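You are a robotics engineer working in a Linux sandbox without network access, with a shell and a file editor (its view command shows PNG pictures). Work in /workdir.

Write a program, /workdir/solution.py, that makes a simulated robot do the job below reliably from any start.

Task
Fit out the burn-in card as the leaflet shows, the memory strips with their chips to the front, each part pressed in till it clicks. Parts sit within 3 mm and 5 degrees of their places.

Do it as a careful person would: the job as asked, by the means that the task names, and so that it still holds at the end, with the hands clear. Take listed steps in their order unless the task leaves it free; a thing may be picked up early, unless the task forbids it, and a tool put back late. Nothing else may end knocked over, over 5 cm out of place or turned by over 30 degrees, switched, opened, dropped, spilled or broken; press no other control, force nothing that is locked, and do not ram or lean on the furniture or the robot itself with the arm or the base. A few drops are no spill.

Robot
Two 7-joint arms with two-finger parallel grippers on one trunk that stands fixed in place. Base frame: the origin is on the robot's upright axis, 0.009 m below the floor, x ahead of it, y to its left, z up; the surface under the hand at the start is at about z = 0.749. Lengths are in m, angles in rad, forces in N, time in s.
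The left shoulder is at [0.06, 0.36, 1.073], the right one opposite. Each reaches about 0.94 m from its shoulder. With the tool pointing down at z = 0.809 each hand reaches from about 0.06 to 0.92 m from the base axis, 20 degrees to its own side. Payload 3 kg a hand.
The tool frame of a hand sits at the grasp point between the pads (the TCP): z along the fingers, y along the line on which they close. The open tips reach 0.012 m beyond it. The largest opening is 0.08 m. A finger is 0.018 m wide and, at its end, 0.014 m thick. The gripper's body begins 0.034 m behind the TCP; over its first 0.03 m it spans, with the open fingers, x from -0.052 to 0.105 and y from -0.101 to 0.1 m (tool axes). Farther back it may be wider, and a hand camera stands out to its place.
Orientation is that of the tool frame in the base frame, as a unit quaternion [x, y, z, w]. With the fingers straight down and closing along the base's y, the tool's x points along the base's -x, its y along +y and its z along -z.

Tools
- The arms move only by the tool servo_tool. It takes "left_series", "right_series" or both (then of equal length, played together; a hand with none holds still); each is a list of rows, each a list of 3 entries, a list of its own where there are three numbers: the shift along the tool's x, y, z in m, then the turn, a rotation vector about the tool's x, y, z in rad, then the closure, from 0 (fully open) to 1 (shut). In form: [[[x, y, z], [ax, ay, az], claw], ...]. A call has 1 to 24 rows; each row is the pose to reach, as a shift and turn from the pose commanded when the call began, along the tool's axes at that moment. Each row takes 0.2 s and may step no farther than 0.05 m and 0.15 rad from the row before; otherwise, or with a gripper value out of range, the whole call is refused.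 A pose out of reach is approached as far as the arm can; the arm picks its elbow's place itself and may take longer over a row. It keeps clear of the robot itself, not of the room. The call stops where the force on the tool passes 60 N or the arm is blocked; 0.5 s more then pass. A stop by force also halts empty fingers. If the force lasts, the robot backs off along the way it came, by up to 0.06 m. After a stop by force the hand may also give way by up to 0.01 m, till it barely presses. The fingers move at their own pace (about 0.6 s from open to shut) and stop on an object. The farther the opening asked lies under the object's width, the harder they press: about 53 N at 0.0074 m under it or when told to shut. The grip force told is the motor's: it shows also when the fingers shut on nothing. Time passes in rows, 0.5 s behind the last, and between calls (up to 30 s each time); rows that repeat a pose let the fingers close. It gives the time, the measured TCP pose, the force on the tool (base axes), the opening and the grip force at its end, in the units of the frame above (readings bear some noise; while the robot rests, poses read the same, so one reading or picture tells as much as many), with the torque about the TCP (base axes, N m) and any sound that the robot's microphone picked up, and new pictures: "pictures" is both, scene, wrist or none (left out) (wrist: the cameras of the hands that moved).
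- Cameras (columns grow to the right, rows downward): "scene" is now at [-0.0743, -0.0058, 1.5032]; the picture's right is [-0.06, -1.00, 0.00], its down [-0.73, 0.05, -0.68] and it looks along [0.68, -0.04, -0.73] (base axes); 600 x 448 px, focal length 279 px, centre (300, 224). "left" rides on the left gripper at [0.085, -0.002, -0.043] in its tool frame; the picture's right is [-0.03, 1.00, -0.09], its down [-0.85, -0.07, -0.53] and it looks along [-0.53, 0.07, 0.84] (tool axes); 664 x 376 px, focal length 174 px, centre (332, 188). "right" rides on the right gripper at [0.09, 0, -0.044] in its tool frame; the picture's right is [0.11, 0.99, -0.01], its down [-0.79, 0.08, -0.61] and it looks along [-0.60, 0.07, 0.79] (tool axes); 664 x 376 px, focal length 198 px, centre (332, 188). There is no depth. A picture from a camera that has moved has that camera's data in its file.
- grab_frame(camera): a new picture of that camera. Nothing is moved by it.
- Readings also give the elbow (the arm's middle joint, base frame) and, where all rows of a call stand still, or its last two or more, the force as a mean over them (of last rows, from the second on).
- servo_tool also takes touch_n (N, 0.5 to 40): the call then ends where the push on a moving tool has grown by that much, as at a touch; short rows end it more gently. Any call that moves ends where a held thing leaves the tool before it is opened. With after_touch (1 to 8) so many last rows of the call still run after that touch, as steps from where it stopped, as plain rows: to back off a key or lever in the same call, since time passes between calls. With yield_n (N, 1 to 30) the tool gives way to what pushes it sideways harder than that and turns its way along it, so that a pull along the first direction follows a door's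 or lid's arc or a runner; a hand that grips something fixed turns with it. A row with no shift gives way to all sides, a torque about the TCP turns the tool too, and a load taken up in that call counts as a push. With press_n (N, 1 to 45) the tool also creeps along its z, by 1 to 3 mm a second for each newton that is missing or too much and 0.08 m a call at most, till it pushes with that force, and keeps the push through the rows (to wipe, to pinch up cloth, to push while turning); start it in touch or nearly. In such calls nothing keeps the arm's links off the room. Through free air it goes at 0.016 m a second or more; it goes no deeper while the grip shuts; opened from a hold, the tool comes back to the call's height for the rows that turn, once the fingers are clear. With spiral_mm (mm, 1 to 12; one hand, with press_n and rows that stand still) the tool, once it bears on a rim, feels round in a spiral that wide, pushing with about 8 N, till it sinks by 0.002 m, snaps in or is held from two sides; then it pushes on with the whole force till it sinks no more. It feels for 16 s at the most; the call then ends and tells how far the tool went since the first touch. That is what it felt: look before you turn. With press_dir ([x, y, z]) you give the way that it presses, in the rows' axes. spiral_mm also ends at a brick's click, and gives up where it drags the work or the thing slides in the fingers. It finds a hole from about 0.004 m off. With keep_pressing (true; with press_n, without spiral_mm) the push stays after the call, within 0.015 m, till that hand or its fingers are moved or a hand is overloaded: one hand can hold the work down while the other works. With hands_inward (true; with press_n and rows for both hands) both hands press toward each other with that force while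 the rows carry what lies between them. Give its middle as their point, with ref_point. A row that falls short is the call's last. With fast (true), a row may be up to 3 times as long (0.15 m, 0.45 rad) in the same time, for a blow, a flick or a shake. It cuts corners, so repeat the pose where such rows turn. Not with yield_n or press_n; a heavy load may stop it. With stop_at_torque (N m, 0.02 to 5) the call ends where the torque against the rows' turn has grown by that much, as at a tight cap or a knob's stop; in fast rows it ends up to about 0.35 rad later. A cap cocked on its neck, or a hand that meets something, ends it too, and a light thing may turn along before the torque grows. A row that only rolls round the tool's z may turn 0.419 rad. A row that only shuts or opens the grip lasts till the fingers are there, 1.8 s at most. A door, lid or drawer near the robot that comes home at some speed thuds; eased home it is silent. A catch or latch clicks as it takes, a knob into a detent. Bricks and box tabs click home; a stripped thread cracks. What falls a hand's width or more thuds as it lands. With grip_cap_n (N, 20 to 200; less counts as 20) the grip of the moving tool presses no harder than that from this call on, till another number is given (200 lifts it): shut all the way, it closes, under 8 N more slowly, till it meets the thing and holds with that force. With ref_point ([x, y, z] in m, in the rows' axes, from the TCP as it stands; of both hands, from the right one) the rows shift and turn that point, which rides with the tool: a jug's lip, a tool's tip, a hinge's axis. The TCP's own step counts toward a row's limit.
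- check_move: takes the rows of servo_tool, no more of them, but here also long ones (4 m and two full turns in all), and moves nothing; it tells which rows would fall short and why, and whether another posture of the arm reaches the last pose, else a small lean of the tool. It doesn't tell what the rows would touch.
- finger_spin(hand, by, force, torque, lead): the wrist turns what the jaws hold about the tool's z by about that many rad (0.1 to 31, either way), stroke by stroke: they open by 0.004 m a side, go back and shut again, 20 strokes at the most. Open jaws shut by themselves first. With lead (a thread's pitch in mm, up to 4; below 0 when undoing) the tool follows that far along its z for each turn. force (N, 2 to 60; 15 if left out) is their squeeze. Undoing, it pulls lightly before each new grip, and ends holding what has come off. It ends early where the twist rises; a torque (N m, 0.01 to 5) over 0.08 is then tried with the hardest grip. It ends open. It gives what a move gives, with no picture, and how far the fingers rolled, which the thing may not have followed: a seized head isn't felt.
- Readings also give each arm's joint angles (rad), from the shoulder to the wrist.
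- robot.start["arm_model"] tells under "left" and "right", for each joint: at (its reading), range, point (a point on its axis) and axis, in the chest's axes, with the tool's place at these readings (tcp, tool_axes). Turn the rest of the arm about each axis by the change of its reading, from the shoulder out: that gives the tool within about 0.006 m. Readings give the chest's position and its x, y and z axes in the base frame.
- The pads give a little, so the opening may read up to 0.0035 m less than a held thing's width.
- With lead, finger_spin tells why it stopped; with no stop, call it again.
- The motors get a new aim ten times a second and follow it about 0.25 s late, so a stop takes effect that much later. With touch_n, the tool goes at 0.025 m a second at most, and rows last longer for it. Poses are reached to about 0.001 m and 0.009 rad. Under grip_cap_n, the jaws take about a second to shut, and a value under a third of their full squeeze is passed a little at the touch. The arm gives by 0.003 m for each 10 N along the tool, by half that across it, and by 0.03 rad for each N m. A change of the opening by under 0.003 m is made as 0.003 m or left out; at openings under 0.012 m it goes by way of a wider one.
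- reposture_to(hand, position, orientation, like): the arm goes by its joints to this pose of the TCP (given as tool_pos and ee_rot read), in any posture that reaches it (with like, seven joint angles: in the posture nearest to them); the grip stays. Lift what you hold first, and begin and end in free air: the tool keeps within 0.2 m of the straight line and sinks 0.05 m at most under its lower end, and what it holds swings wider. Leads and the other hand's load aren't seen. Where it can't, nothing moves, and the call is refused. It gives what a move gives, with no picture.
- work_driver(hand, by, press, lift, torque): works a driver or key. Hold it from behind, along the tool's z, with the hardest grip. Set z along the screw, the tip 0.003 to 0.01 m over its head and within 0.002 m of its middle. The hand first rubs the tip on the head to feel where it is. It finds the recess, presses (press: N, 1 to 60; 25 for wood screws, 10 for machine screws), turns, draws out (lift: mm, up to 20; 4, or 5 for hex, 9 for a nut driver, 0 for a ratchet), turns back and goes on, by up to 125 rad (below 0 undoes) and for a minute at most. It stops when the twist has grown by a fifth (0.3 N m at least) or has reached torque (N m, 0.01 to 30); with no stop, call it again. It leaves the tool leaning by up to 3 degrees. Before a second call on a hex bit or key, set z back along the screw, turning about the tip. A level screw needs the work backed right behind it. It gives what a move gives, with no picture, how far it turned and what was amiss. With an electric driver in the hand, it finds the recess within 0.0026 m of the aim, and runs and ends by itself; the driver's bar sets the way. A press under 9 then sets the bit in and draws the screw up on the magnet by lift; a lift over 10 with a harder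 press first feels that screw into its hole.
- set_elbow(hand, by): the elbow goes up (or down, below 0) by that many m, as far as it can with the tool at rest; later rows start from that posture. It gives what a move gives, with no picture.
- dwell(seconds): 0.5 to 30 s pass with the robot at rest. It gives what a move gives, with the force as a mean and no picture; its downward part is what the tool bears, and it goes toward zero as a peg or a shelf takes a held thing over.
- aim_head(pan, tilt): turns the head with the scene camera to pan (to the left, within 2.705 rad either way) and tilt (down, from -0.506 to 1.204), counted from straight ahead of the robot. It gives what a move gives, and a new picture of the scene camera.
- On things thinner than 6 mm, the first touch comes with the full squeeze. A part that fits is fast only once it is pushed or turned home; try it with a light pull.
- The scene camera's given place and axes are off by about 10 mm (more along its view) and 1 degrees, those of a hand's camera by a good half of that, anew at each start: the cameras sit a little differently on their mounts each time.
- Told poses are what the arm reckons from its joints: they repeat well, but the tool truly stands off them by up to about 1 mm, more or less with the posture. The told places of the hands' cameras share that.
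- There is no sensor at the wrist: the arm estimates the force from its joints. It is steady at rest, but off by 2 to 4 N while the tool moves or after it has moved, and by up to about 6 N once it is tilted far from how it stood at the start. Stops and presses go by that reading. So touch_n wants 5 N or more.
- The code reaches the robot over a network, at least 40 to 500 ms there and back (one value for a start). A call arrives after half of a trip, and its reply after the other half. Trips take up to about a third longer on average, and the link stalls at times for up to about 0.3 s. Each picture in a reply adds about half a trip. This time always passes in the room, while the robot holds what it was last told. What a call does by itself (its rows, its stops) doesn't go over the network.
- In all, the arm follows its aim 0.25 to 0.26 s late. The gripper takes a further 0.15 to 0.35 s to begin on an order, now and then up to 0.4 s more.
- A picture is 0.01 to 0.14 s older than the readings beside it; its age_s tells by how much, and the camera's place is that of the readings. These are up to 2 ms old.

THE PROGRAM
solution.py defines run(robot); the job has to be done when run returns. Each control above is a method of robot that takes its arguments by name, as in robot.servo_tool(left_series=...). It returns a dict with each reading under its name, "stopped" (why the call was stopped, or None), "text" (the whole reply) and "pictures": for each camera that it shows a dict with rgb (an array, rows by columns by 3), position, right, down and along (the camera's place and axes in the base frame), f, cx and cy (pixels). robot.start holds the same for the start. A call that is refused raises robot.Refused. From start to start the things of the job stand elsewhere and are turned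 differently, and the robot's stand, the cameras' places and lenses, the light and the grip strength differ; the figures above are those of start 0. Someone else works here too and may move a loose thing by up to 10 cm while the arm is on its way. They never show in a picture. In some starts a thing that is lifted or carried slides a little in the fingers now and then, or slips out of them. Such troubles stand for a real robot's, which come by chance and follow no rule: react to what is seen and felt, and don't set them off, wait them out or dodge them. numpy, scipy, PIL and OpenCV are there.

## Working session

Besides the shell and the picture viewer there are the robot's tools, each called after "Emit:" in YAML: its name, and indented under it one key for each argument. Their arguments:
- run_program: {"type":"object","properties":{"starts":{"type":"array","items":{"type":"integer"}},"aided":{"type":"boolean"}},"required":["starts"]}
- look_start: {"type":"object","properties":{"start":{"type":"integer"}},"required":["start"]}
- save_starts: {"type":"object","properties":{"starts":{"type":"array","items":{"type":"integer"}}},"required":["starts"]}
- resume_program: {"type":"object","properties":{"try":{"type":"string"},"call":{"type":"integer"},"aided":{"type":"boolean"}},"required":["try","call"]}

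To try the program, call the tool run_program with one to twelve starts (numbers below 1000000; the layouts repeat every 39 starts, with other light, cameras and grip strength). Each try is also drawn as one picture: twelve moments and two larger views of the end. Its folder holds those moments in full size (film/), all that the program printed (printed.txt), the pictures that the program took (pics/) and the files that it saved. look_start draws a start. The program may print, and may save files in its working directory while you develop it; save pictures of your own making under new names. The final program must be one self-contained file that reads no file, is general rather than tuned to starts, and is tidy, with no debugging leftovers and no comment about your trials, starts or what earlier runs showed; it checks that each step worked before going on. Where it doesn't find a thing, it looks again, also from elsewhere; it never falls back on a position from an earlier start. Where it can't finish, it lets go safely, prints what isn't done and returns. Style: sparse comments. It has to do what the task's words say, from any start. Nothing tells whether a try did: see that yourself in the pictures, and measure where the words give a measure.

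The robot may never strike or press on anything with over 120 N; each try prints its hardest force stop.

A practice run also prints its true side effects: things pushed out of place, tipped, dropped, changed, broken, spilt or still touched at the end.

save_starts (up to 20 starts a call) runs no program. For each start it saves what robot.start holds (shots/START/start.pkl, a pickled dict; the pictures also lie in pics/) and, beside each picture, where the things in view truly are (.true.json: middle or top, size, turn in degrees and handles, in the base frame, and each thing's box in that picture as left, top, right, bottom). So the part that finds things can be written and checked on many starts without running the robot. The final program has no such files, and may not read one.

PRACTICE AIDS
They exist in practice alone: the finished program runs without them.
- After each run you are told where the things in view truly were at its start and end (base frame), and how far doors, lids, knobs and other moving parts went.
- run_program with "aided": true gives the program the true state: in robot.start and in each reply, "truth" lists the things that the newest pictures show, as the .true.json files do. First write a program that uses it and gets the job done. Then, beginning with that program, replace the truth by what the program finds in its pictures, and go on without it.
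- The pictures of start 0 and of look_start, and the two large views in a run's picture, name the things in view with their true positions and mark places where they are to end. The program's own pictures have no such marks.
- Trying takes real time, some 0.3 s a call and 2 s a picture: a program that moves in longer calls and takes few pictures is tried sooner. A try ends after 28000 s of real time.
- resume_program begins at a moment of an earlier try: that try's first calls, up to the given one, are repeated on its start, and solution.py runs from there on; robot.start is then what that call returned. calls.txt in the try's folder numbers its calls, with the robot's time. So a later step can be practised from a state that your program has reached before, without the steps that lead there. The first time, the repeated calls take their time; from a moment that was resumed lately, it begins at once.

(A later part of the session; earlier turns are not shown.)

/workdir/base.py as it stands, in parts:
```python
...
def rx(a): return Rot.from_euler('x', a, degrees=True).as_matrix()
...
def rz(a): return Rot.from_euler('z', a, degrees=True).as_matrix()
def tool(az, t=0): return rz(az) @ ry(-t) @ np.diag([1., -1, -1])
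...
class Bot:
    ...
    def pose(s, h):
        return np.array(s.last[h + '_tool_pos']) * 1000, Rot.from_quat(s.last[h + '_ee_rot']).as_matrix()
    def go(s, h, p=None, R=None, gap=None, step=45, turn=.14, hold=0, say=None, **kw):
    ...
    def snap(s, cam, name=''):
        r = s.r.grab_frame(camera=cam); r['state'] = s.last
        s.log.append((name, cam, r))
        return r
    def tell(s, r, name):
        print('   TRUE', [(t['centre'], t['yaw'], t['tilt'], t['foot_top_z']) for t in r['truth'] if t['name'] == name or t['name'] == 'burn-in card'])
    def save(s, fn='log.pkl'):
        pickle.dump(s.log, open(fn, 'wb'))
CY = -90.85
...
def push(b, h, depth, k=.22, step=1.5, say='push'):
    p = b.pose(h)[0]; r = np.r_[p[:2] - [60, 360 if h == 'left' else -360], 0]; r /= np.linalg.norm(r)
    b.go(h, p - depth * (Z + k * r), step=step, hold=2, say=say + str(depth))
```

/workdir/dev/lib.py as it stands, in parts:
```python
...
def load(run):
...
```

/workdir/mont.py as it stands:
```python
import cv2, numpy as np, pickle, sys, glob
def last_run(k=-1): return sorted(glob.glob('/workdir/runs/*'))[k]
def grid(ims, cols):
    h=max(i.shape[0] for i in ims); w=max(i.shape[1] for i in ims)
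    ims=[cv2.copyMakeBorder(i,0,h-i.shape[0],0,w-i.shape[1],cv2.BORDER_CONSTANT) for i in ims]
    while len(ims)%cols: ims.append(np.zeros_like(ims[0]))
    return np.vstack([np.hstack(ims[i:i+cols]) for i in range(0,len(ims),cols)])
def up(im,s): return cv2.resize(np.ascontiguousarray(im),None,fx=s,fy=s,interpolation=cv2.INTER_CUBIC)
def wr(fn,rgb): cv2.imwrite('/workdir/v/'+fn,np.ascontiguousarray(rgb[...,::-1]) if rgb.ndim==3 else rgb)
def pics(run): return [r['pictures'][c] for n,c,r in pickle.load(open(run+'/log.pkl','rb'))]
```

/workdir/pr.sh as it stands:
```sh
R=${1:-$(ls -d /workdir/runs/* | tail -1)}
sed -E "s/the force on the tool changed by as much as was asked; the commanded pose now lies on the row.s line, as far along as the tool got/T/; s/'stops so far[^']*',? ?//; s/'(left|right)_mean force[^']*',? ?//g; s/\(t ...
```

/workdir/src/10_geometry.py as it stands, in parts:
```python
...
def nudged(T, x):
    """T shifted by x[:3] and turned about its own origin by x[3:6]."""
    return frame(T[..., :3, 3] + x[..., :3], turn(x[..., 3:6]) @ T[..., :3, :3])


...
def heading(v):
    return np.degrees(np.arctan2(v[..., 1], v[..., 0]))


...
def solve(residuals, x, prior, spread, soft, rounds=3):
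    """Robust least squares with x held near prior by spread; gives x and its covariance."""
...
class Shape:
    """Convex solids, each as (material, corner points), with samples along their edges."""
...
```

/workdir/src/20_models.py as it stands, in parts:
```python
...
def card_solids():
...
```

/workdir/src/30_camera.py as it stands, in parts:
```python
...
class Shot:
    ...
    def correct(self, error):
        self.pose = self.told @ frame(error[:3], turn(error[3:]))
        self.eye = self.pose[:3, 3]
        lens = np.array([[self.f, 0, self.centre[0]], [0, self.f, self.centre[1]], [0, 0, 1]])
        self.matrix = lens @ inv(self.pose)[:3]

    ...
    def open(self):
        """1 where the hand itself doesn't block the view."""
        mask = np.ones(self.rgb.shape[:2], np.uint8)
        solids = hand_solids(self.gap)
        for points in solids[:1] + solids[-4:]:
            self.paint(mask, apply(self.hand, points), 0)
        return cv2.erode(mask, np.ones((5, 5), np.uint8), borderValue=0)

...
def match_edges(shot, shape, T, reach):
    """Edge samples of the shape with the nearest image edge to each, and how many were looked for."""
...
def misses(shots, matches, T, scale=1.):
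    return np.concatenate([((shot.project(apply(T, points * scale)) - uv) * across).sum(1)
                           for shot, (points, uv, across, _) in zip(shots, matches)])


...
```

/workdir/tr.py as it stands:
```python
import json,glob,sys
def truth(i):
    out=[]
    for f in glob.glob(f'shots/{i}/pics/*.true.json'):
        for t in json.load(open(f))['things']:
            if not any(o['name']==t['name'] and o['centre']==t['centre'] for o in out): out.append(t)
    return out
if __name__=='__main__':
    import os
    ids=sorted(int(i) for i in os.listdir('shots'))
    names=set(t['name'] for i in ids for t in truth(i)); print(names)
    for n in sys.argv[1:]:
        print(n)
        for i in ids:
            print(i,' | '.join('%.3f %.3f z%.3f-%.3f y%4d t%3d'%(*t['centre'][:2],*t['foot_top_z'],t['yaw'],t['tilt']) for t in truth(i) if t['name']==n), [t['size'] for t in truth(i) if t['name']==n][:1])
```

View /workdir/v/a.png

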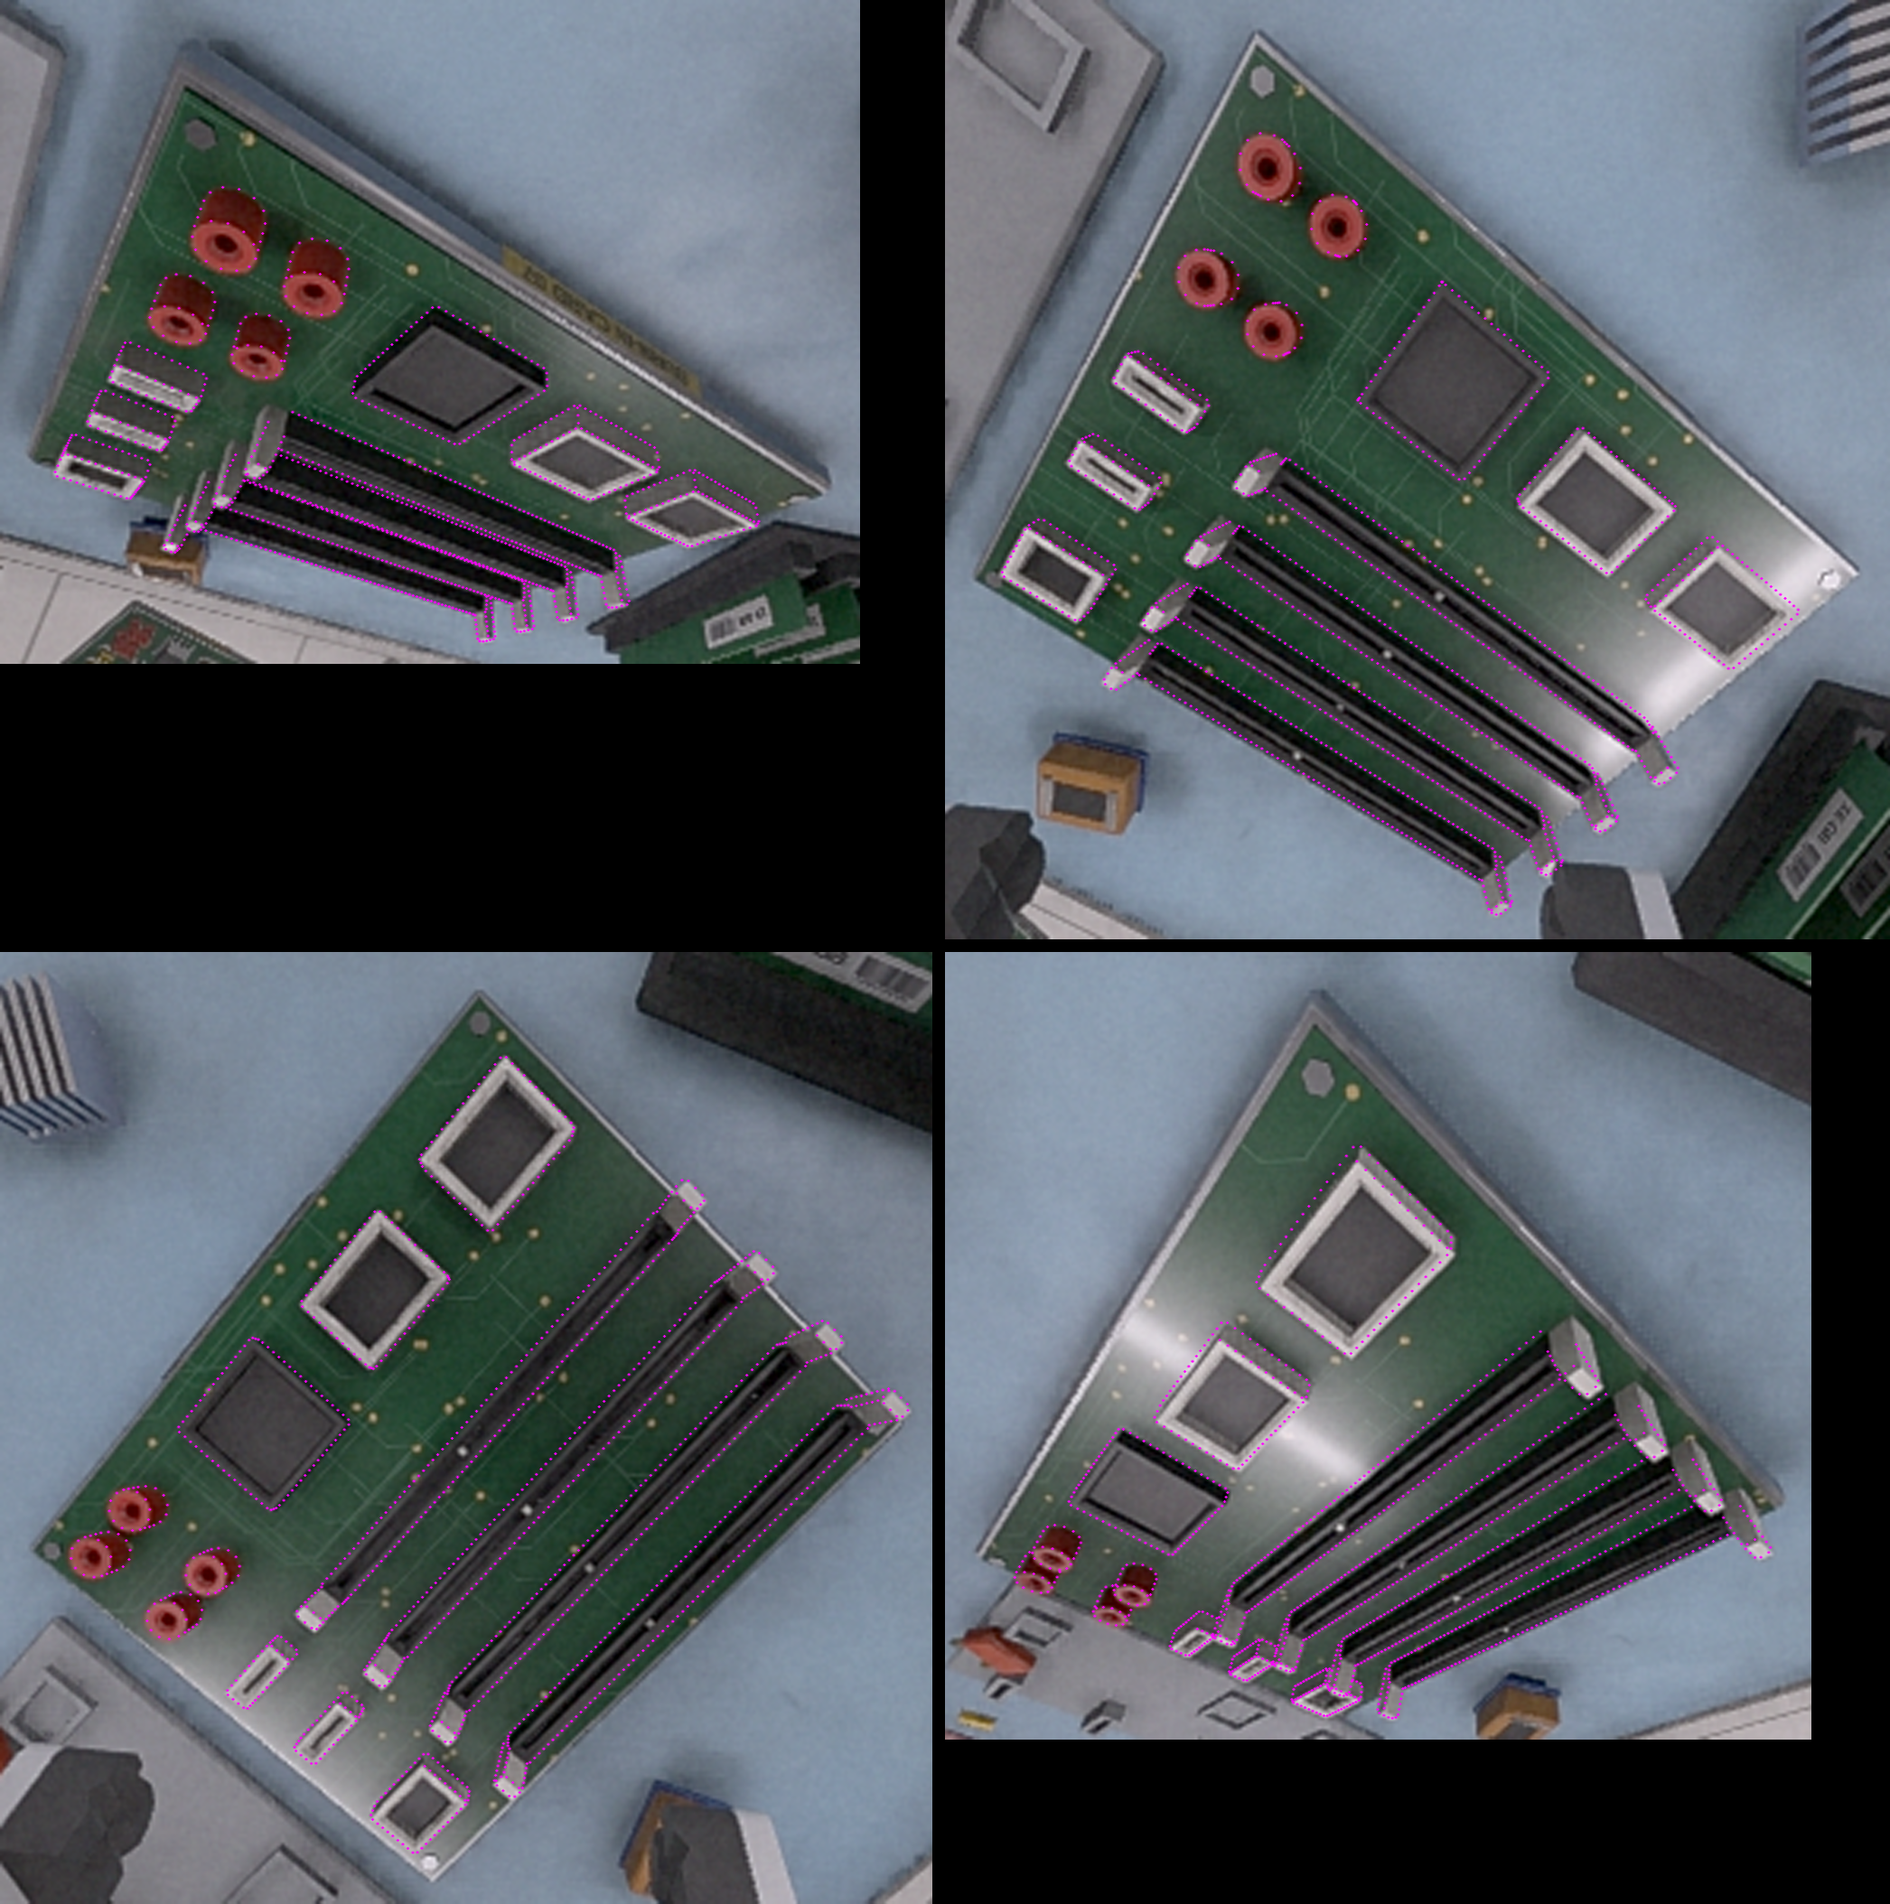

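View /workdir/v/b.png

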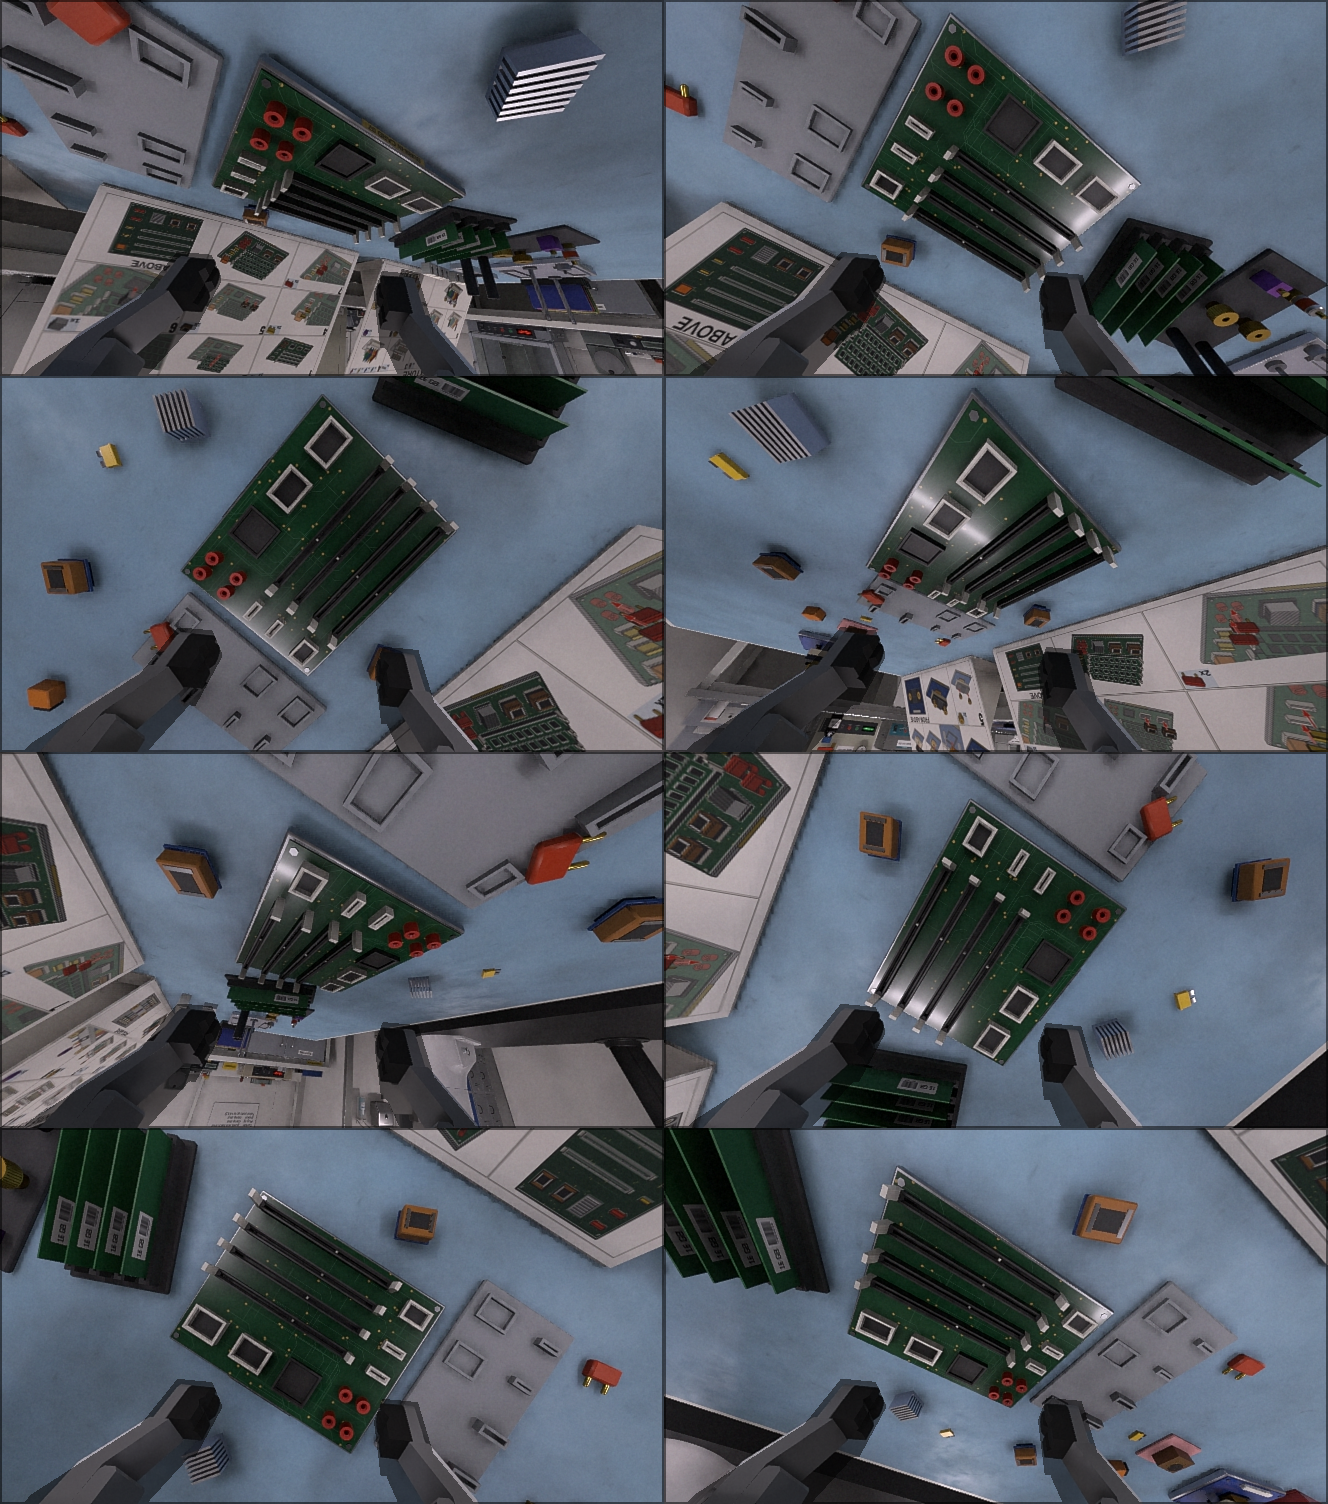

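```bash
cd /workdir && cat > dev/t.py <<'EOF'
from lib import *
def cal2(shots,T,scale,err,lens,perview,reaches=(3,2,1.5,1.2,1.2)):
    card=Shape(card_solids(),spacing=2); n=len(shots)
    f0=shots[0].f; c0=shots[0].centre.copy()
    def res(x):
        for k,s in enumerate(shots):
            s.f=f0*(1+x[13]/100); s.centre=c0+x[14:16]
            s.correct(x[7:13]+(np.r_[x[16+6*k:22+6*k]] if perview else 0))
        return misses(shots,matches,nudged(T,x),x[6]/100)
    prior=np.r_[np.zeros(6),scale*100,err,0,0,0,np.zeros(6*n*bool(perview))]
    spread=np.r_[30,30,30,.001,.001,10,5,10,10,10,1,1,1,np.array([3,3,3])*lens+1e-4,np.tile(perview,n) if perview else []]
    x=prior.copy(); matches=[match_edges(s,card,T,1) for s in shots]
    for r in reaches:
        res(x)
        matches=[match_edges(s,card,nudged(T,x)@np.diag([x[6]/100]*3+[1]),r) for s in shots]
        x,_=solve(res,x,prior,spread,r/4)
    r=res(x)
    print(lens,perview,'share',((abs(r)<.6).sum()/sum(m[3] for m in matches)).round(3),'found',round(len(r)/sum(m[3] for m in matches),2),'med',np.median(abs(r)).round(3),nudged(T,x)[:3,3],heading(nudged(T,x)[:3,0]).round(2),x[6:16])
    if perview: print(x[16:].reshape(-1,6))
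    for s in shots: s.f=f0; s.centre=c0
for st in (39,11):
  d=load(st)
  for arm in ('right','left'):
    cal=[s for s in d['shots'] if s.tag=='cal' and s.arm==arm]
    print(st,arm,cal[0].f,[l['pic'].get('age_s') for l in d['log'][:3]])
    cal2(cal,d['card'],d['scale'],d['err'][arm],0,0)
    cal2(cal,d['card'],d['scale'],d['err'][arm],1,0)
    cal2(cal,d['card'],d['scale'],d['err'][arm],1,[.3,.3,.3,.01,.01,.01])
EOF
cd dev && python t.py; cat ../runs/009_start39/pics/007_right.json
```

```text
39 right 204.5 [0.025, 0.022, 0.031]
0 0 share 0.404 found 0.45 med 0.196 [673.47  32.61 763.33] -90.91 [98.05  8.58 -3.52 -0.67  0.11 -0.13 -0.46  0.    0.   -0.  ]
1 0 share 0.405 found 0.45 med 0.195 [673.48  32.6  763.3 ] -90.9 [97.97  8.61 -3.58 -0.94  0.08 -0.12 -0.47  0.26  0.09  0.04]
1 [0.3, 0.3, 0.3, 0.01, 0.01, 0.01] share 0.408 found 0.45 med 0.179 [673.51  32.6  763.32] -90.84 [97.94  8.42 -3.63 -0.32  0.16 -0.08 -0.52 -0.06  0.06 -0.3 ]
[[-0.04  0.16 -0.08 -0.   -0.    0.  ]
 [-0.01 -0.03 -0.12  0.   -0.    0.  ]
 [ 0.17 -0.02  0.04 -0.    0.    0.  ]
 [-0.23  0.02  0.03  0.   -0.    0.  ]
 [ 0.03 -0.1   0.05  0.    0.   -0.  ]
 [-0.01  0.16  0.05 -0.   -0.   -0.  ]
 [ 0.16  0.   -0.03  0.    0.    0.  ]
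 [-0.07 -0.2   0.07  0.   -0.   -0.  ]]
39 left 214.8 [0.025, 0.022, 0.031]
0 0 share 0.44 found 0.48 med 0.189 [672.98  32.76 763.01] -90.76 [96.97 -0.72  0.2   3.27  0.13  0.31 -0.47  0.    0.   -0.  ]
1 0 share 0.44 found 0.48 med 0.18 [672.98  32.76 763.02] -90.8 [97.27 -0.27  0.14  2.13  0.2   0.39 -0.44  0.29  0.78 -0.37]
1 [0.3, 0.3, 0.3, 0.01, 0.01, 0.01] share 0.444 found 0.48 med 0.104 [673.02  32.77 763.07] -90.76 [97.92 -0.31  0.03  1.33  0.13  0.26 -0.47  0.06  0.03 -0.21]
[[ 0.17  0.04 -0.06 -0.    0.    0.  ]
 [ 0.11 -0.04 -0.27 -0.    0.    0.  ]
 [ 0.03  0.21  0.01 -0.   -0.    0.  ]
 [-0.23 -0.02 -0.1   0.   -0.   -0.  ]
 [-0.17 -0.01  0.14  0.   -0.    0.  ]
 [-0.13  0.01  0.22  0.   -0.   -0.  ]
 [ 0.14 -0.09  0.    0.    0.    0.  ]
 [ 0.08 -0.12  0.06  0.    0.   -0.  ]]
11 right 216.4 [0.056, 0.026, 0.027]
0 0 share 0.434 found 0.49 med 0.203 [708.19  15.6  762.81] -77.37 [99.26 -0.65  0.37  1.05 -0.03 -0.42 -0.02  0.   -0.   -0.  ]
1 0 share 0.432 found 0.49 med 0.207 [708.18  15.59 762.76] -77.34 [99.45 -0.82  0.19 -0.44 -0.09 -0.46 -0.04  0.66 -0.37  0.01]
1 [0.3, 0.3, 0.3, 0.01, 0.01, 0.01] share 0.448 found 0.49 med 0.173 [708.2   15.6  762.83] -77.3 [99.15 -0.92  0.4   0.96 -0.04 -0.36 -0.08  0.16 -0.09  0.01]
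[[-0.33  0.09 -0.15 -0.   -0.    0.  ]
 [ 0.29 -0.19  0.    0.    0.    0.  ]
 [ 0.23  0.06 -0.02 -0.    0.    0.  ]
 [ 0.12  0.05  0.19  0.    0.    0.  ]
 [ 0.   -0.05  0.   -0.    0.   -0.  ]
 [-0.03 -0.05  0.09 -0.   -0.   -0.  ]
 [ 0.07  0.1  -0.19 -0.    0.    0.  ]
 [-0.35  0.    0.07 -0.   -0.   -0.  ]]
11 left 214.8 [0.056, 0.026, 0.027]
0 0 share 0.417 found 0.46 med 0.204 [708.25  16.94 762.34] -77.08 [98.02 -1.06  4.07 -4.86  0.54  0.53 -0.33 -0.   -0.    0.  ]
1 0 share 0.414 found 0.46 med 0.203 [708.24  16.93 762.4 ] -77.07 [98.18 -1.17  4.12 -3.73  0.63  0.53 -0.34 -0.82 -0.13 -0.3 ]
1 [0.3, 0.3, 0.3, 0.01, 0.01, 0.01] share 0.426 found 0.47 med 0.185 [708.25  16.93 762.47] -77.13 [99.08 -1.15  4.05 -5.7   0.66  0.53 -0.3  -0.75 -0.01 -0.65]
[[ 0.38 -0.02 -0.07 -0.    0.    0.  ]
 [-0.18  0.13 -0.   -0.   -0.   -0.  ]
 [-0.08  0.08 -0.08 -0.   -0.   -0.  ]
 [ 0.   -0.14 -0.02  0.   -0.   -0.  ]
 [-0.1  -0.06  0.05  0.   -0.   -0.  ]
 [-0.05  0.06  0.19 -0.    0.    0.  ]
 [-0.09 -0.21 -0.16  0.   -0.    0.  ]
 [ 0.11  0.16  0.09 -0.    0.    0.  ]]
{"position": [0.5239, -0.0694, 0.8675], "right": [-0.5619, 0.824, -0.0736], "down": [0.3789, 0.3353, 0.8626], "along": [0.7354, 0.4568, -0.5005], "f": 204.5, "cx": 332.0, "cy": 188.0, "age_s": 0.022}
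```

```bash
cd /workdir && python -c "
import pickle,numpy as np
s=pickle.load(open('shots/0/start.pkl','rb'))
for a in ('left','right'):
    m=s['arm_model'][a]
    if isinstance(m,dict):
        for k,v in m.items():
            if isinstance(v,list) and isinstance(v[0],dict):
                for j in v: print(j)
            else: print(k,v)
"; python tr.py 'burn-in card' 'memory strip holder' 'heat sink' 'flash carrier' | cut -c1-200
```

```text
at [0.16127, -0.30648, 0.12741, 2.59146, 0.05114, 0.85608, 0.24888]
range [[-2.86234, 2.86234], [-1.72788, 1.72788], [-2.86234, 2.86234], [0.10472, 3.03687], [-2.86234, 2.86234], [-0.57596, 3.12414], [-3.64774, 2.07694]]
point [[0.06, 0.36, 0.0], [0.06, 0.36, 0.0], [-0.0341, 0.3753, 0.3013], [0.0412, 0.3524, 0.326], [0.3734, 0.2635, 0.1361], [0.3734, 0.2635, 0.1361], [0.4585, 0.2418, 0.029]]
axis [[0.0, 0.0, -1.0], [0.1606, 0.987, 0.0], [0.2978, -0.0484, -0.9534], [0.2788, 0.9596, 0.0383], [-0.7311, 0.1862, 0.6563], [0.2466, 0.9691, -0.0003], [0.0013, 0.0, 1.0]]
slides [False, False, False, False, False, False, False]
tcp [0.4584, 0.2418, -0.071]
tool_axes [[-1.0, 0.0002, 0.0013], [0.0002, 1.0, 0.0], [-0.0013, 0.0, -1.0]]
at [0.5592, -0.28187, 0.1494, 2.31535, 0.04608, 1.10584, 0.68173]
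range [[-2.86234, 2.86234], [-1.72788, 1.72788], [-2.86234, 2.86234], [0.10472, 3.03687], [-2.86234, 2.86234], [-0.57596, 3.12414], [-3.64774, 2.07694]]
point [[0.06, -0.36, 0.0], [0.06, -0.36, 0.0], [-0.0145, -0.4066, 0.3035], [0.0454, -0.3546, 0.3262], [0.3381, -0.112, 0.2276], [0.3381, -0.112, 0.2276], [0.4064, -0.0566, 0.1206]]
axis [[0.0, 0.0, 1.0], [-0.5306, 0.8477, 0.0], [-0.2357, -0.1476, 0.9605], [-0.6459, 0.7623, -0.0414], [0.6937, 0.5634, -0.4486], [-0.6305, 0.7762, -0.0002], [-0.0001, -0.0003, -1.0]]
slides [False, False, False, False, False, False, False]
tcp [0.4064, -0.0566, 0.0206]
tool_axes [[-1.0, -0.0005, 0.0001], [-0.0005, 1.0, -0.0003], [-0.0001, -0.0003, -1.0]]
{'blade fuse', 'memory strip holder', 'bias link', 'round sensor', 'scorched contact block', 'heat sink', 'burn-in card', 'socket thumb nut', 'memory strip', 'spare part pad', 'flash carrier', 'clamp 
burn-in card
0  []
1  []
2  []
3  []
4  []
5  []
6  []
7  []
8  []
9  []
10 0.605 0.158 z0.733-0.767 y -70 t  0 [[0.209, 0.169, 0.033]]
11  []
12  []
13  []
14  []
15  []
16  []
17  []
18  []
19  []
memory strip holder
0 0.677 0.238 z0.749-0.766 y -69 t  0 [[0.099, 0.155, 0.016]]
1 0.573 0.293 z0.736-0.752 y -62 t  0 [[0.099, 0.154, 0.016]]
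2 0.641 0.147 z0.734-0.750 y -72 t  0 [[0.094, 0.146, 0.015]]
3 0.511 0.186 z0.747-0.763 y-101 t  0 [[0.094, 0.146, 0.015]]
4 0.614 0.168 z0.746-0.762 y-102 t  0 [[0.099, 0.154, 0.016]]
5 0.684 0.281 z0.746-0.763 y -93 t  0 [[0.099, 0.154, 0.016]]
6  []
7 0.661 0.244 z0.735-0.751 y-115 t  0 [[0.095, 0.148, 0.016]]
8  []
9 0.697 0.227 z0.732-0.749 y -69 t  0 [[0.099, 0.155, 0.016]]
10  []
11  []
12 0.669 0.264 z0.741-0.757 y-101 t  0 [[0.1, 0.156, 0.016]]
13 0.541 0.252 z0.739-0.755 y -88 t  0 [[0.099, 0.154, 0.016]]
14  []
15  []
16 0.672 0.239 z0.750-0.765 y -93 t  0 [[0.096, 0.15, 0.016]]
17  []
18  []
19  []
heat sink
0 0.514 0.044 z0.749-0.771 y 142 t  0 [[0.028, 0.028, 0.022]]
1 0.713 -0.134 z0.742-0.764 y 159 t  0 [[0.028, 0.028, 0.022]]
2 0.822 0.014 z0.734-0.755 y -47 t  0 [[0.026, 0.026, 0.021]]
3 0.749 -0.334 z0.747-0.768 y-145 t  0 [[0.026, 0.026, 0.021]]
4 0.746 -0.355 z0.746-0.767 y  21 t  0 [[0.028, 0.028, 0.022]]
5 0.793 -0.068 z0.746-0.768 y-132 t  0 [[0.028, 0.028, 0.022]]
6 0.708 -0.300 z0.740-0.762 y  -3 t  0 [[0.027, 0.027, 0.022]]
7 0.845 -0.020 z0.735-0.756 y  -6 t  0 [[0.027, 0.027, 0.021]]
8 0.451 -0.158 z0.739-0.761 y 168 t  0 [[0.027, 0.027, 0.022]]
9 0.878 -0.201 z0.732-0.754 y 113 t  0 [[0.028, 0.028, 0.022]]
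10 0.762 0.189 z0.733-0.755 y 163 t  0 [[0.028, 0.028, 0.022]]
11 0.701 -0.131 z0.755-0.777 y-172 t  0 [[0.028, 0.028, 0.022]]
12 0.842 -0.174 z0.741-0.763 y 134 t  0 [[0.028, 0.028, 0.022]]
13 0.585 -0.094 z0.745-0.766 y 123 t  0 [[0.028, 0.028, 0.022]]
14 0.842 -0.226 z0.732-0.754 y-144 t  0 [[0.028, 0.028, 0.022]]
15 0.746 -0.156 z0.750-0.771 y -72 t  0 [[0.028, 0.028, 0.022]]
16 0.482 -0.043 z0.750-0.771 y -64 t  0 [[0.027, 0.027, 0.021]]
17 0.799 -0.210 z0.739-0.760 y 152 t  0 [[0.027, 0.027, 0.021]]
18 0.842 -0.221 z0.737-0.758 y  78 t  0 [[0.027, 0.027, 0.021]]
19 0.750 -0.110 z0.746-0.767 y -40 t  0 [[0.026, 0.026, 0.02]]
flash carrier
0 0.510 -0.148 z0.749-0.771 y 131 t  0 | 0.805 -0.007 z0.749-0.771 y 112 t  0 [[0.034, 0.028, 0.022]]
1 0.773 0.092 z0.736-0.758 y  40 t  0 | 0.799 -0.067 z0.736-0.758 y  -3 t  0 [[0.034, 0.028, 0.022]]
2 0.485 -0.203 z0.734-0.755 y-149 t  0 | 0.650 -0.218 z0.740-0.761 y-175 t  0 [[0.032, 0.026, 0.021]]
3 0.419 -0.098 z0.747-0.768 y  91 t  0 | 0.721 -0.049 z0.747-0.768 y -74 t  0 [[0.032, 0.026, 0.021]]
4 0.439 -0.179 z0.746-0.767 y -64 t  0 | 0.486 -0.012 z0.746-0.767 y 127 t  0 [[0.034, 0.028, 0.022]]
5 0.706 -0.233 z0.746-0.768 y  52 t  0 | 0.839 0.016 z0.746-0.768 y-135 t  0 [[0.034, 0.028, 0.022]]
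6 0.863 -0.011 z0.740-0.762 y-128 t  0 | 0.815 -0.305 z0.740-0.762 y   8 t  0 [[0.033, 0.027, 0.022]]
7 0.590 -0.186 z0.735-0.756 y-144 t  0 | 0.543 -0.034 z0.735-0.756 y -57 t  0 [[0.032, 0.027, 0.021]]
8 0.420 0.057 z0.739-0.761 y  51 t  0 | 0.763 -0.217 z0.739-0.761 y  18 t  0 [[0.033, 0.027, 0.022]]
9 0.653 -0.164 z0.738-0.760 y -23 t  0 | 0.488 -0.054 z0.732-0.754 y  94 t  0 [[0.034, 0.028, 0.022]]
10 0.454 0.157 z0.733-0.755 y  54 t  0 | 0.799 -0.132 z0.733-0.755 y-162 t  0 [[0.034, 0.028, 0.022]]
11 0.779 -0.225 z0.749-0.771 y-166 t  0 | 0.571 0.019 z0.749-0.771 y 144 t  0 [[0.034, 0.028, 0.022]]
12 0.804 0.095 z0.741-0.763 y  45 t  0 | 0.817 0.012 z0.741-0.763 y  78 t  0 [[0.034, 0.028, 0.022]]
13 0.445 0.123 z0.739-0.760 y-170 t  0 | 0.763 0.093 z0.739-0.760 y-130 t  0 [[0.034, 0.028, 0.022]]
14 0.885 -0.134 z0.732-0.754 y  62 t  0 | 0.579 -0.220 z0.732-0.754 y -90 t  0 [[0.034, 0.028, 0.022]]
15 0.512 -0.387 z0.750-0.771 y -22 t  0 | 0.753 -0.303 z0.750-0.771 y-169 t  0 [[0.034, 0.028, 0.022]]
16 0.814 -0.235 z0.750-0.771 y  63 t  0 | 0.538 -0.180 z0.750-0.771 y 130 t  0 [[0.033, 0.027, 0.021]]
17 0.778 -0.151 z0.735-0.769 y-110 t 47 | 0.709 -0.137 z0.745-0.766 y -35 t  0 [[0.033, 0.027, 0.021]]
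18 0.681 -0.371 z0.737-0.758 y -22 t  0 | 0.765 -0.411 z0.737-0.758 y-119 t  0 [[0.032, 0.027, 0.021]]
19 0.736 -0.161 z0.746-0.767 y-179 t  0 | 0.731 0.033 z0.746-0.767 y  77 t  0 [[0.032, 0.026, 0.02]]
```

```bash
cd /workdir && sed -n '/^def run/,$p' runs/008_start0/solution.py; sh pr.sh runs/008_start0 | cut -c1-220 | sed -n 1,30p
```

```text
def run(robot):
    b = Bot(robot)
    L, R = 'left', 'right'
    b.go(R, [650, -220, 830], tool(265, -20))
    for k, (x, y) in enumerate(((689, 206), (681, 228), (672.3, 250.4), (664, 273))):
        b.go(L, [x, y, 850], tool(21 + 180), gap=12)
        b.go(L, [x, y, 783], step=15)
        b.go(L, gap=0)
        b.go(L, [x, y, 850], step=15)
        b.go(L, card(-22, 70 - 25 * k, 85), tool(CY + 360))
        b.go(L, card(-22, 69.5 - 25 * k + (0, 1, -1, 0)[k], 42), step=10, say='hover')
        b.snap(L, 'strip'); b.snap(R, 'strip')
        b.go(L, b.cmd[L][0] - 15 * Z, touch_n=6, step=1, say='touch')
        seat(b, L, (6, 12, 18, 24, 30))
        b.go(L, gap=12)
        b.go(L, b.cmd[L][0] + 70 * Z)
    b.tell(b.snap(R), 'memory strip')
    b.go(L, [500, 350, 950], tool(180), gap=80)
    b.go(R, [500, -220, 900], tool(230))
    for n, c, yaw, zg, w, sock, top in (('orange relay', (556.88, -292.76), -146.39, 5, 23, (83, 60, 7.3), 13.5), ('blade fuse', (472.59, -30.55), 144, 3, 19, (83, 22, 7.8), 5.7), ('bias link', (777.96, -239.61), 98.44, 5, 29, (77, -36, 9.5), 8.7)):
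        print(n)
        az = (yaw + 90) % 360; d = rz(az)[:, 0]
        g = np.r_[c, 749.3] - zg * d
        b.go(R, g + 80 * Z, tool(az), gap=w + 14)
        b.go(R, g + 13.3 * Z, step=12)
        b.go(R, gap=0, say='grip')
        b.go(R, g + 70 * Z, step=15)
        g = np.array([380, -230, 749.3]); d = rz(180)[:, 0]
        b.go(R, g + 70 * Z, tool(180))
        b.go(R, g + 14 * Z, step=12)
        b.go(R, gap=w + 14)
        b.go(R, g + 45 * Z, tool(180, 50))
        b.go(R, g + 16 * Z - 3.4 * d, step=5, say='tilted')
        b.go(R, gap=0, say='grip')
        b.go(R, g + 100 * Z, step=15)
        b.tell(b.snap(R, n), n)
        b.go(R, g + 100 * Z, tool(180, -40))
        if n == 'orange relay':
            b.go(R, g + 35 * Z, tool(180, -37), step=12)
            b.go(R, g + 10 * Z, touch_n=6, step=1, say='stand')
            b.go(R, gap=w + 14)
            q = b.pose(R)[0] + tool(180, -37) @ (tool(180, 50).T @ (-8 * Z + 3.4 * d))
            b.go(R, g + 60 * Z, step=15); b.go(R, R=tool(180))
            b.tell(b.snap(R, n), n)
            b.go(R, np.r_[q[:2], 800]); b.go(R, np.r_[q[:2], 776], step=10); b.go(R, gap=0, say='grip')
            b.go(R, g + 100 * Z, step=15)
            b.go(R, card(*sock) + 80 * Z, tool(CY + 270)); p = card(*sock) + 21 * Z
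        else:
            T = tool(CY + 270, -40)
            p = card(*sock) + top * Z - T @ (tool(180, 50).T @ ((-16 + (2.5 if w < 20 else 4.5)) * Z + 3.4 * d))
            b.go(R, p + 70 * Z, T)
        b.go(R, p + 14 * Z, step=10, say='hover')
        b.snap(R, n)
        b.go(R, p - 5 * Z, touch_n=6, step=1, say='touch')
        seat(b, R, (6, 12, 18, 24))
        b.go(R, gap=w + 10)
        b.go(R, b.cmd[R][0] + 70 * Z)
        b.go(R, R=tool(180))
        b.tell(b.snap(R, n), n)
    b.save()
hover left 13.6 at [743.2 53.7 805.3] err [0.5 0. 0.5] [-0.1 -0.1 -0. ] F [0.9, -0.8, -0.1] op 0.0017 53.2 []
touch left 15.9 at [742.2 54.1 800.3] err [-0.5 0.4 10.5] [-0.1 0.1 -0.1] F [-1.7, 0.1, 0.9] op 0.0017 53.0 ["stopped in row 6 (left hand): T"]
push6 left 18.0 at [742.1 54.2 796.1] err [ 1.1 -0.4 1.8] [-0. -0.2 0. ] F [0.2, -1.1, 2.4] op 0.0017 52.9 []
push12 left 20.5 at [741.9 54.1 792.5] err [ 2.2 -1.2 8.4] [-0.1 -0.6 0. ] F [1.2, -1.5, 11.4] op 0.0017 53.3 ['heard: snap']
hover left 34.7 at [719.3 53.4 804.8] err [ 0.5 -0.6 0. ] [ 0.1 -0.1 -0.1] F [0.6, -0.2, 1.1] op 0.0017 53.0 []
touch left 37.9 at [719.9 53.2 799.5] err [ 1.1 -0.8 9.7] [ 0.2 -0.1 -0. ] F [-0.2, -0.5, 1.9] op 0.0017 52.8 ["stopped in row 10 (left hand): T"]
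push6 left 40.0 at [718.5 53.6 798.3] err [-0.2 -0.2 4.8] [ 0.1 -0.1 -0. ] F [-3.0, -1.0, 10.4] op 0.0017 52.9 []
push12 left 42.2 at [717.6 54.2 792.5] err [ 1.5 -0.5 6.2] [-0.2 -0.4 -0.1] F [-0.2, -1.5, 12.7] op 0.0017 52.9 ['heard: snap']
hover left 58.5 at [691.2 54.9 804.5] err [-0.9 0.5 -0.3] [-0.3 0. 0.2] F [1.7, -0.9, -0.3] op 0.0017 52.7 []
touch left 62.6 at [692.7 54.3 791.3] err [ 0.6 -0.1 1.5] [-0.1 -0.2 0.2] F [4.2, -1.1, 4.0] op 0.0017 52.9 ['heard: snap']
push6 left 64.5 at [692.6 54.3 791.2] err [ 1.1 -0.6 5.9] [-0.2 -0.4 0.2] F [2.8, 0.2, 11.0] op 0.0017 53.0 []
push12 left 66.6 at [692.6 54.3 791.2] err [ 2.4 -1.1 12. ] [-0.5 -0.6 0.2] F [1.3, -0.1, 21.3] op 0.0017 53.0 []
push18 left 68.6 at [692.6 54.3 791.1] err [ 3.6 -1.7 17.9] [-0.7 -0.8 0.2] F [-0.3, 0.6, 30.1] op 0.0017 53.1 []
push24 left 70.7 at [692.4 54.3 791. ] err [ 4.6 -2.3 23.9] [-0.8 -1.1 0.2] F [-0.2, 0.5, 39.5] op 0.0017 53.5 []
push30 left 72.8 at [692.4 54.3 791. ] err [ 5.9 -2.9 30. ] [-1.1 -1.4 0.2] F [-3.0, 2.6, 50.7] op 0.0017 52.8 []
hover left 90.2 at [668.1 55.2 804.4] err [-0.2 0.4 -0.4] [-0.2 -0.1 0.2] F [0.4, -0.8, 0.2] op 0.0017 52.6 []
touch left 94.4 at [668.2 55.1 791.1] err [-0.1 0.3 1.3] [ 0.1 -0.1 0.2] F [-0.7, -0.3, 5.4] op 0.0017 52.9 ['heard: snap']
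push6 left 96.3 at [668. 55.1 791. ] err [ 1. -0.6 5.9] [-0.2 -0.5 0.2] F [0.5, -0.6, 12.9] op 0.0017 53.3 []
push12 left 98.3 at [668. 55.1 790.9] err [ 2.4 -1.2 11.9] [-0.4 -0.6 0.2] F [-2.2, 1.5, 23.3] op 0.0017 53.2 []
push18 left 100.4 at [668. 55.1 790.8] err [ 3.5 -1.8 17.9] [-0.6 -0.9 0.2] F [-3.7, 2.2, 32.2] op 0.0017 53.1 []
push24 left 102.5 at [668. 55.1 790.7] err [ 4.7 -2.4 23.9] [-0.7 -1. 0. ] F [-5.6, 1.2, 43.3] op 0.0017 52.5 []
push30 left 104.5 at [667.8 55.1 790.6] err [ 5.7 -3. 29.9] [-0.8 -1.5 0.2] F [-6.0, 3.3, 52.1] op 0.0017 53.4 []
 TRUE [([0.668, 0.054, 0.78], -91.0, 1, [0.765, 0.796]), ([0.693, 0.054, 0.78], -91.0, 1, [0.765, 0.796]), ([0.718, 0.053, 0.78], -91.0, 0, [0.765, 0.796]), ([0.743, 0.053, 0.78], -91.0, 0, [0.765, 0.796]), ([0.674, 0.03
orange relay
grip right 120.1 at [ 554.4 -288.2 761.8] err [ 0.3 0.4 -0.8] [ 0.1 -0.3 -0.4] F [-0.3, -0.6, 0.8] op 0.0218 53.2 []
tilted right 132.4 at [ 383.8 -228.9 764.5] err [ 0.4 1.1 -0.8] [ 0.4 -0.2 -0. ] F [0.0, -0.4, 1.6] op 0.037 0.0 []
grip right 133.5 at [ 383.8 -228.9 764.5] err [ 0.4 1.1 -0.8] [ 0.4 -0.2 -0. ] F [0.1, -0.2, 1.8] op 0.0218 53.1 []
 TRUE [([0.371, -0.23, 0.842], 90.0, 90, [0.834, 0.85])]
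stand right 145.0 at [ 380.4 -229.2 773.3] err [ 0.4 0.8 14. ] [ 0.1 -0.2 -0.4] F [0.9, -2.1, 0.1] op 0.0218 53.6 ["stopped in row 13 (right hand): T"]
 TRUE [([0.386, -0.229, 0.764], 89.0, 0, [0.749, 0.778])]
```

```bash
cd /workdir && cat base.py > solution.py && cat >> solution.py <<'EOF'
def seat(b, h, depths):
    if 'heard' in b.last: return
    for d in depths:
        push(b, h, d)
        if 'heard' in b.last: break
    b.go(h, b.pose(h)[0], step=5)
def run(robot):
    b = Bot(robot)
    L, R = 'left', 'right'
    b.go(R, [450, -300, 950], tool(270))
    c, yaw, zg = (472.59, -30.55), 144, -9
    az = yaw + 90; d = rz(az)[:, 0]
    g = np.r_[c, 749.3] - zg * d
    b.go(L, g + 80 * Z, tool(az), gap=33)
    b.go(L, g + 13.3 * Z, step=12)
    b.go(L, gap=0, say='grip')
    b.go(L, g + 70 * Z, step=15)
    b.snap(L)
    H = np.array([420, 0, 850.])
    A = tool(90, -50)
    b.go(L, H, tool(160)); b.go(L, H, A, say='A')
    b.snap(L)
    z = -A[:, 0]; B = tool(270, -40) @ rz(90)
    print(z, B)
    b.go(R, H + 120 * z, B, gap=14, say='B'); b.snap(R)
    b.go(R, H + 60 * z, step=10, say='B'); b.snap(R)
    b.go(R, H + 35 * z, step=5, say='B'); b.snap(R)
    b.go(R, H + 22.5 * z, step=2, say='B'); b.snap(R); b.snap(L); b.snap('scene')
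    print(b.last['left_ft_force'], b.last['left_joint angles'], b.last['right_joint angles'])
    b.go(R, gap=0, say='Bgrip'); print(b.last['left_ft_force'])
    b.go(L, gap=26, say='Aopen')
    b.go(R, H + 80 * z, step=8, say='B'); b.tell(b.snap(R), 'blade fuse')
    b.go(L, [450, 300, 950], tool(180), gap=80)
    b.go(R, [450, -100, 900], tool(CY + 360)); b.tell(b.snap(R), 'blade fuse'); print(b.pose(R))
    p = card(83, 22, 7.8) + (5.7 + 13.5) * Z
    b.go(R, p + 70 * Z)
    b.go(R, p + 14 * Z, step=10, say='hover'); b.tell(b.snap(R), 'blade fuse'); print(p)
    b.go(R, p - 5 * Z, touch_n=6, step=1, say='touch')
    seat(b, R, (6, 12, 18, 24)); b.snap(R)
    b.go(R, gap=12)
    b.go(R, b.cmd[R][0] + 70 * Z); b.tell(b.snap(R), 'blade fuse')
    b.go(R, [450, -300, 950], tool(270))
    # strip: lay it flat, then pinch it by the long edges
    x, y = 689, 206
    b.go(L, [x, y, 850], tool(21 + 180), gap=12)
    b.go(L, [x, y, 783], step=15)
    b.go(L, gap=0)
    b.go(L, [x, y, 850], step=15)
    b.go(L, [400, 100, 850], tool(180)); b.go(L, R=rx(25) @ tool(180))
    b.go(L, [400, 100, 790], step=10); b.go(L, gap=50); b.go(L, [400, 100, 870], step=10); b.go(L, R=tool(180))
    r = b.snap(L); b.tell(r, 'memory strip')
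    t = [t for t in r['truth'] if t['name'] == 'memory strip' and t['centre'][0] < .5][0]; print(t)
    g = np.r_[np.array(t['centre'][:2]) * 1000, 749.3]
    b.go(L, g + 50 * Z, tool((t['yaw'] + 90) % 180 + 90), gap=45)
    b.go(L, g + 13 * Z, step=6, say='down'); b.snap(L)
    b.go(L, gap=0, say='pinch')
    b.go(L, g + 80 * Z, step=8, say='up'); b.tell(b.snap(L), 'memory strip')
    b.save()
EOF
```

```text
(no output)
```

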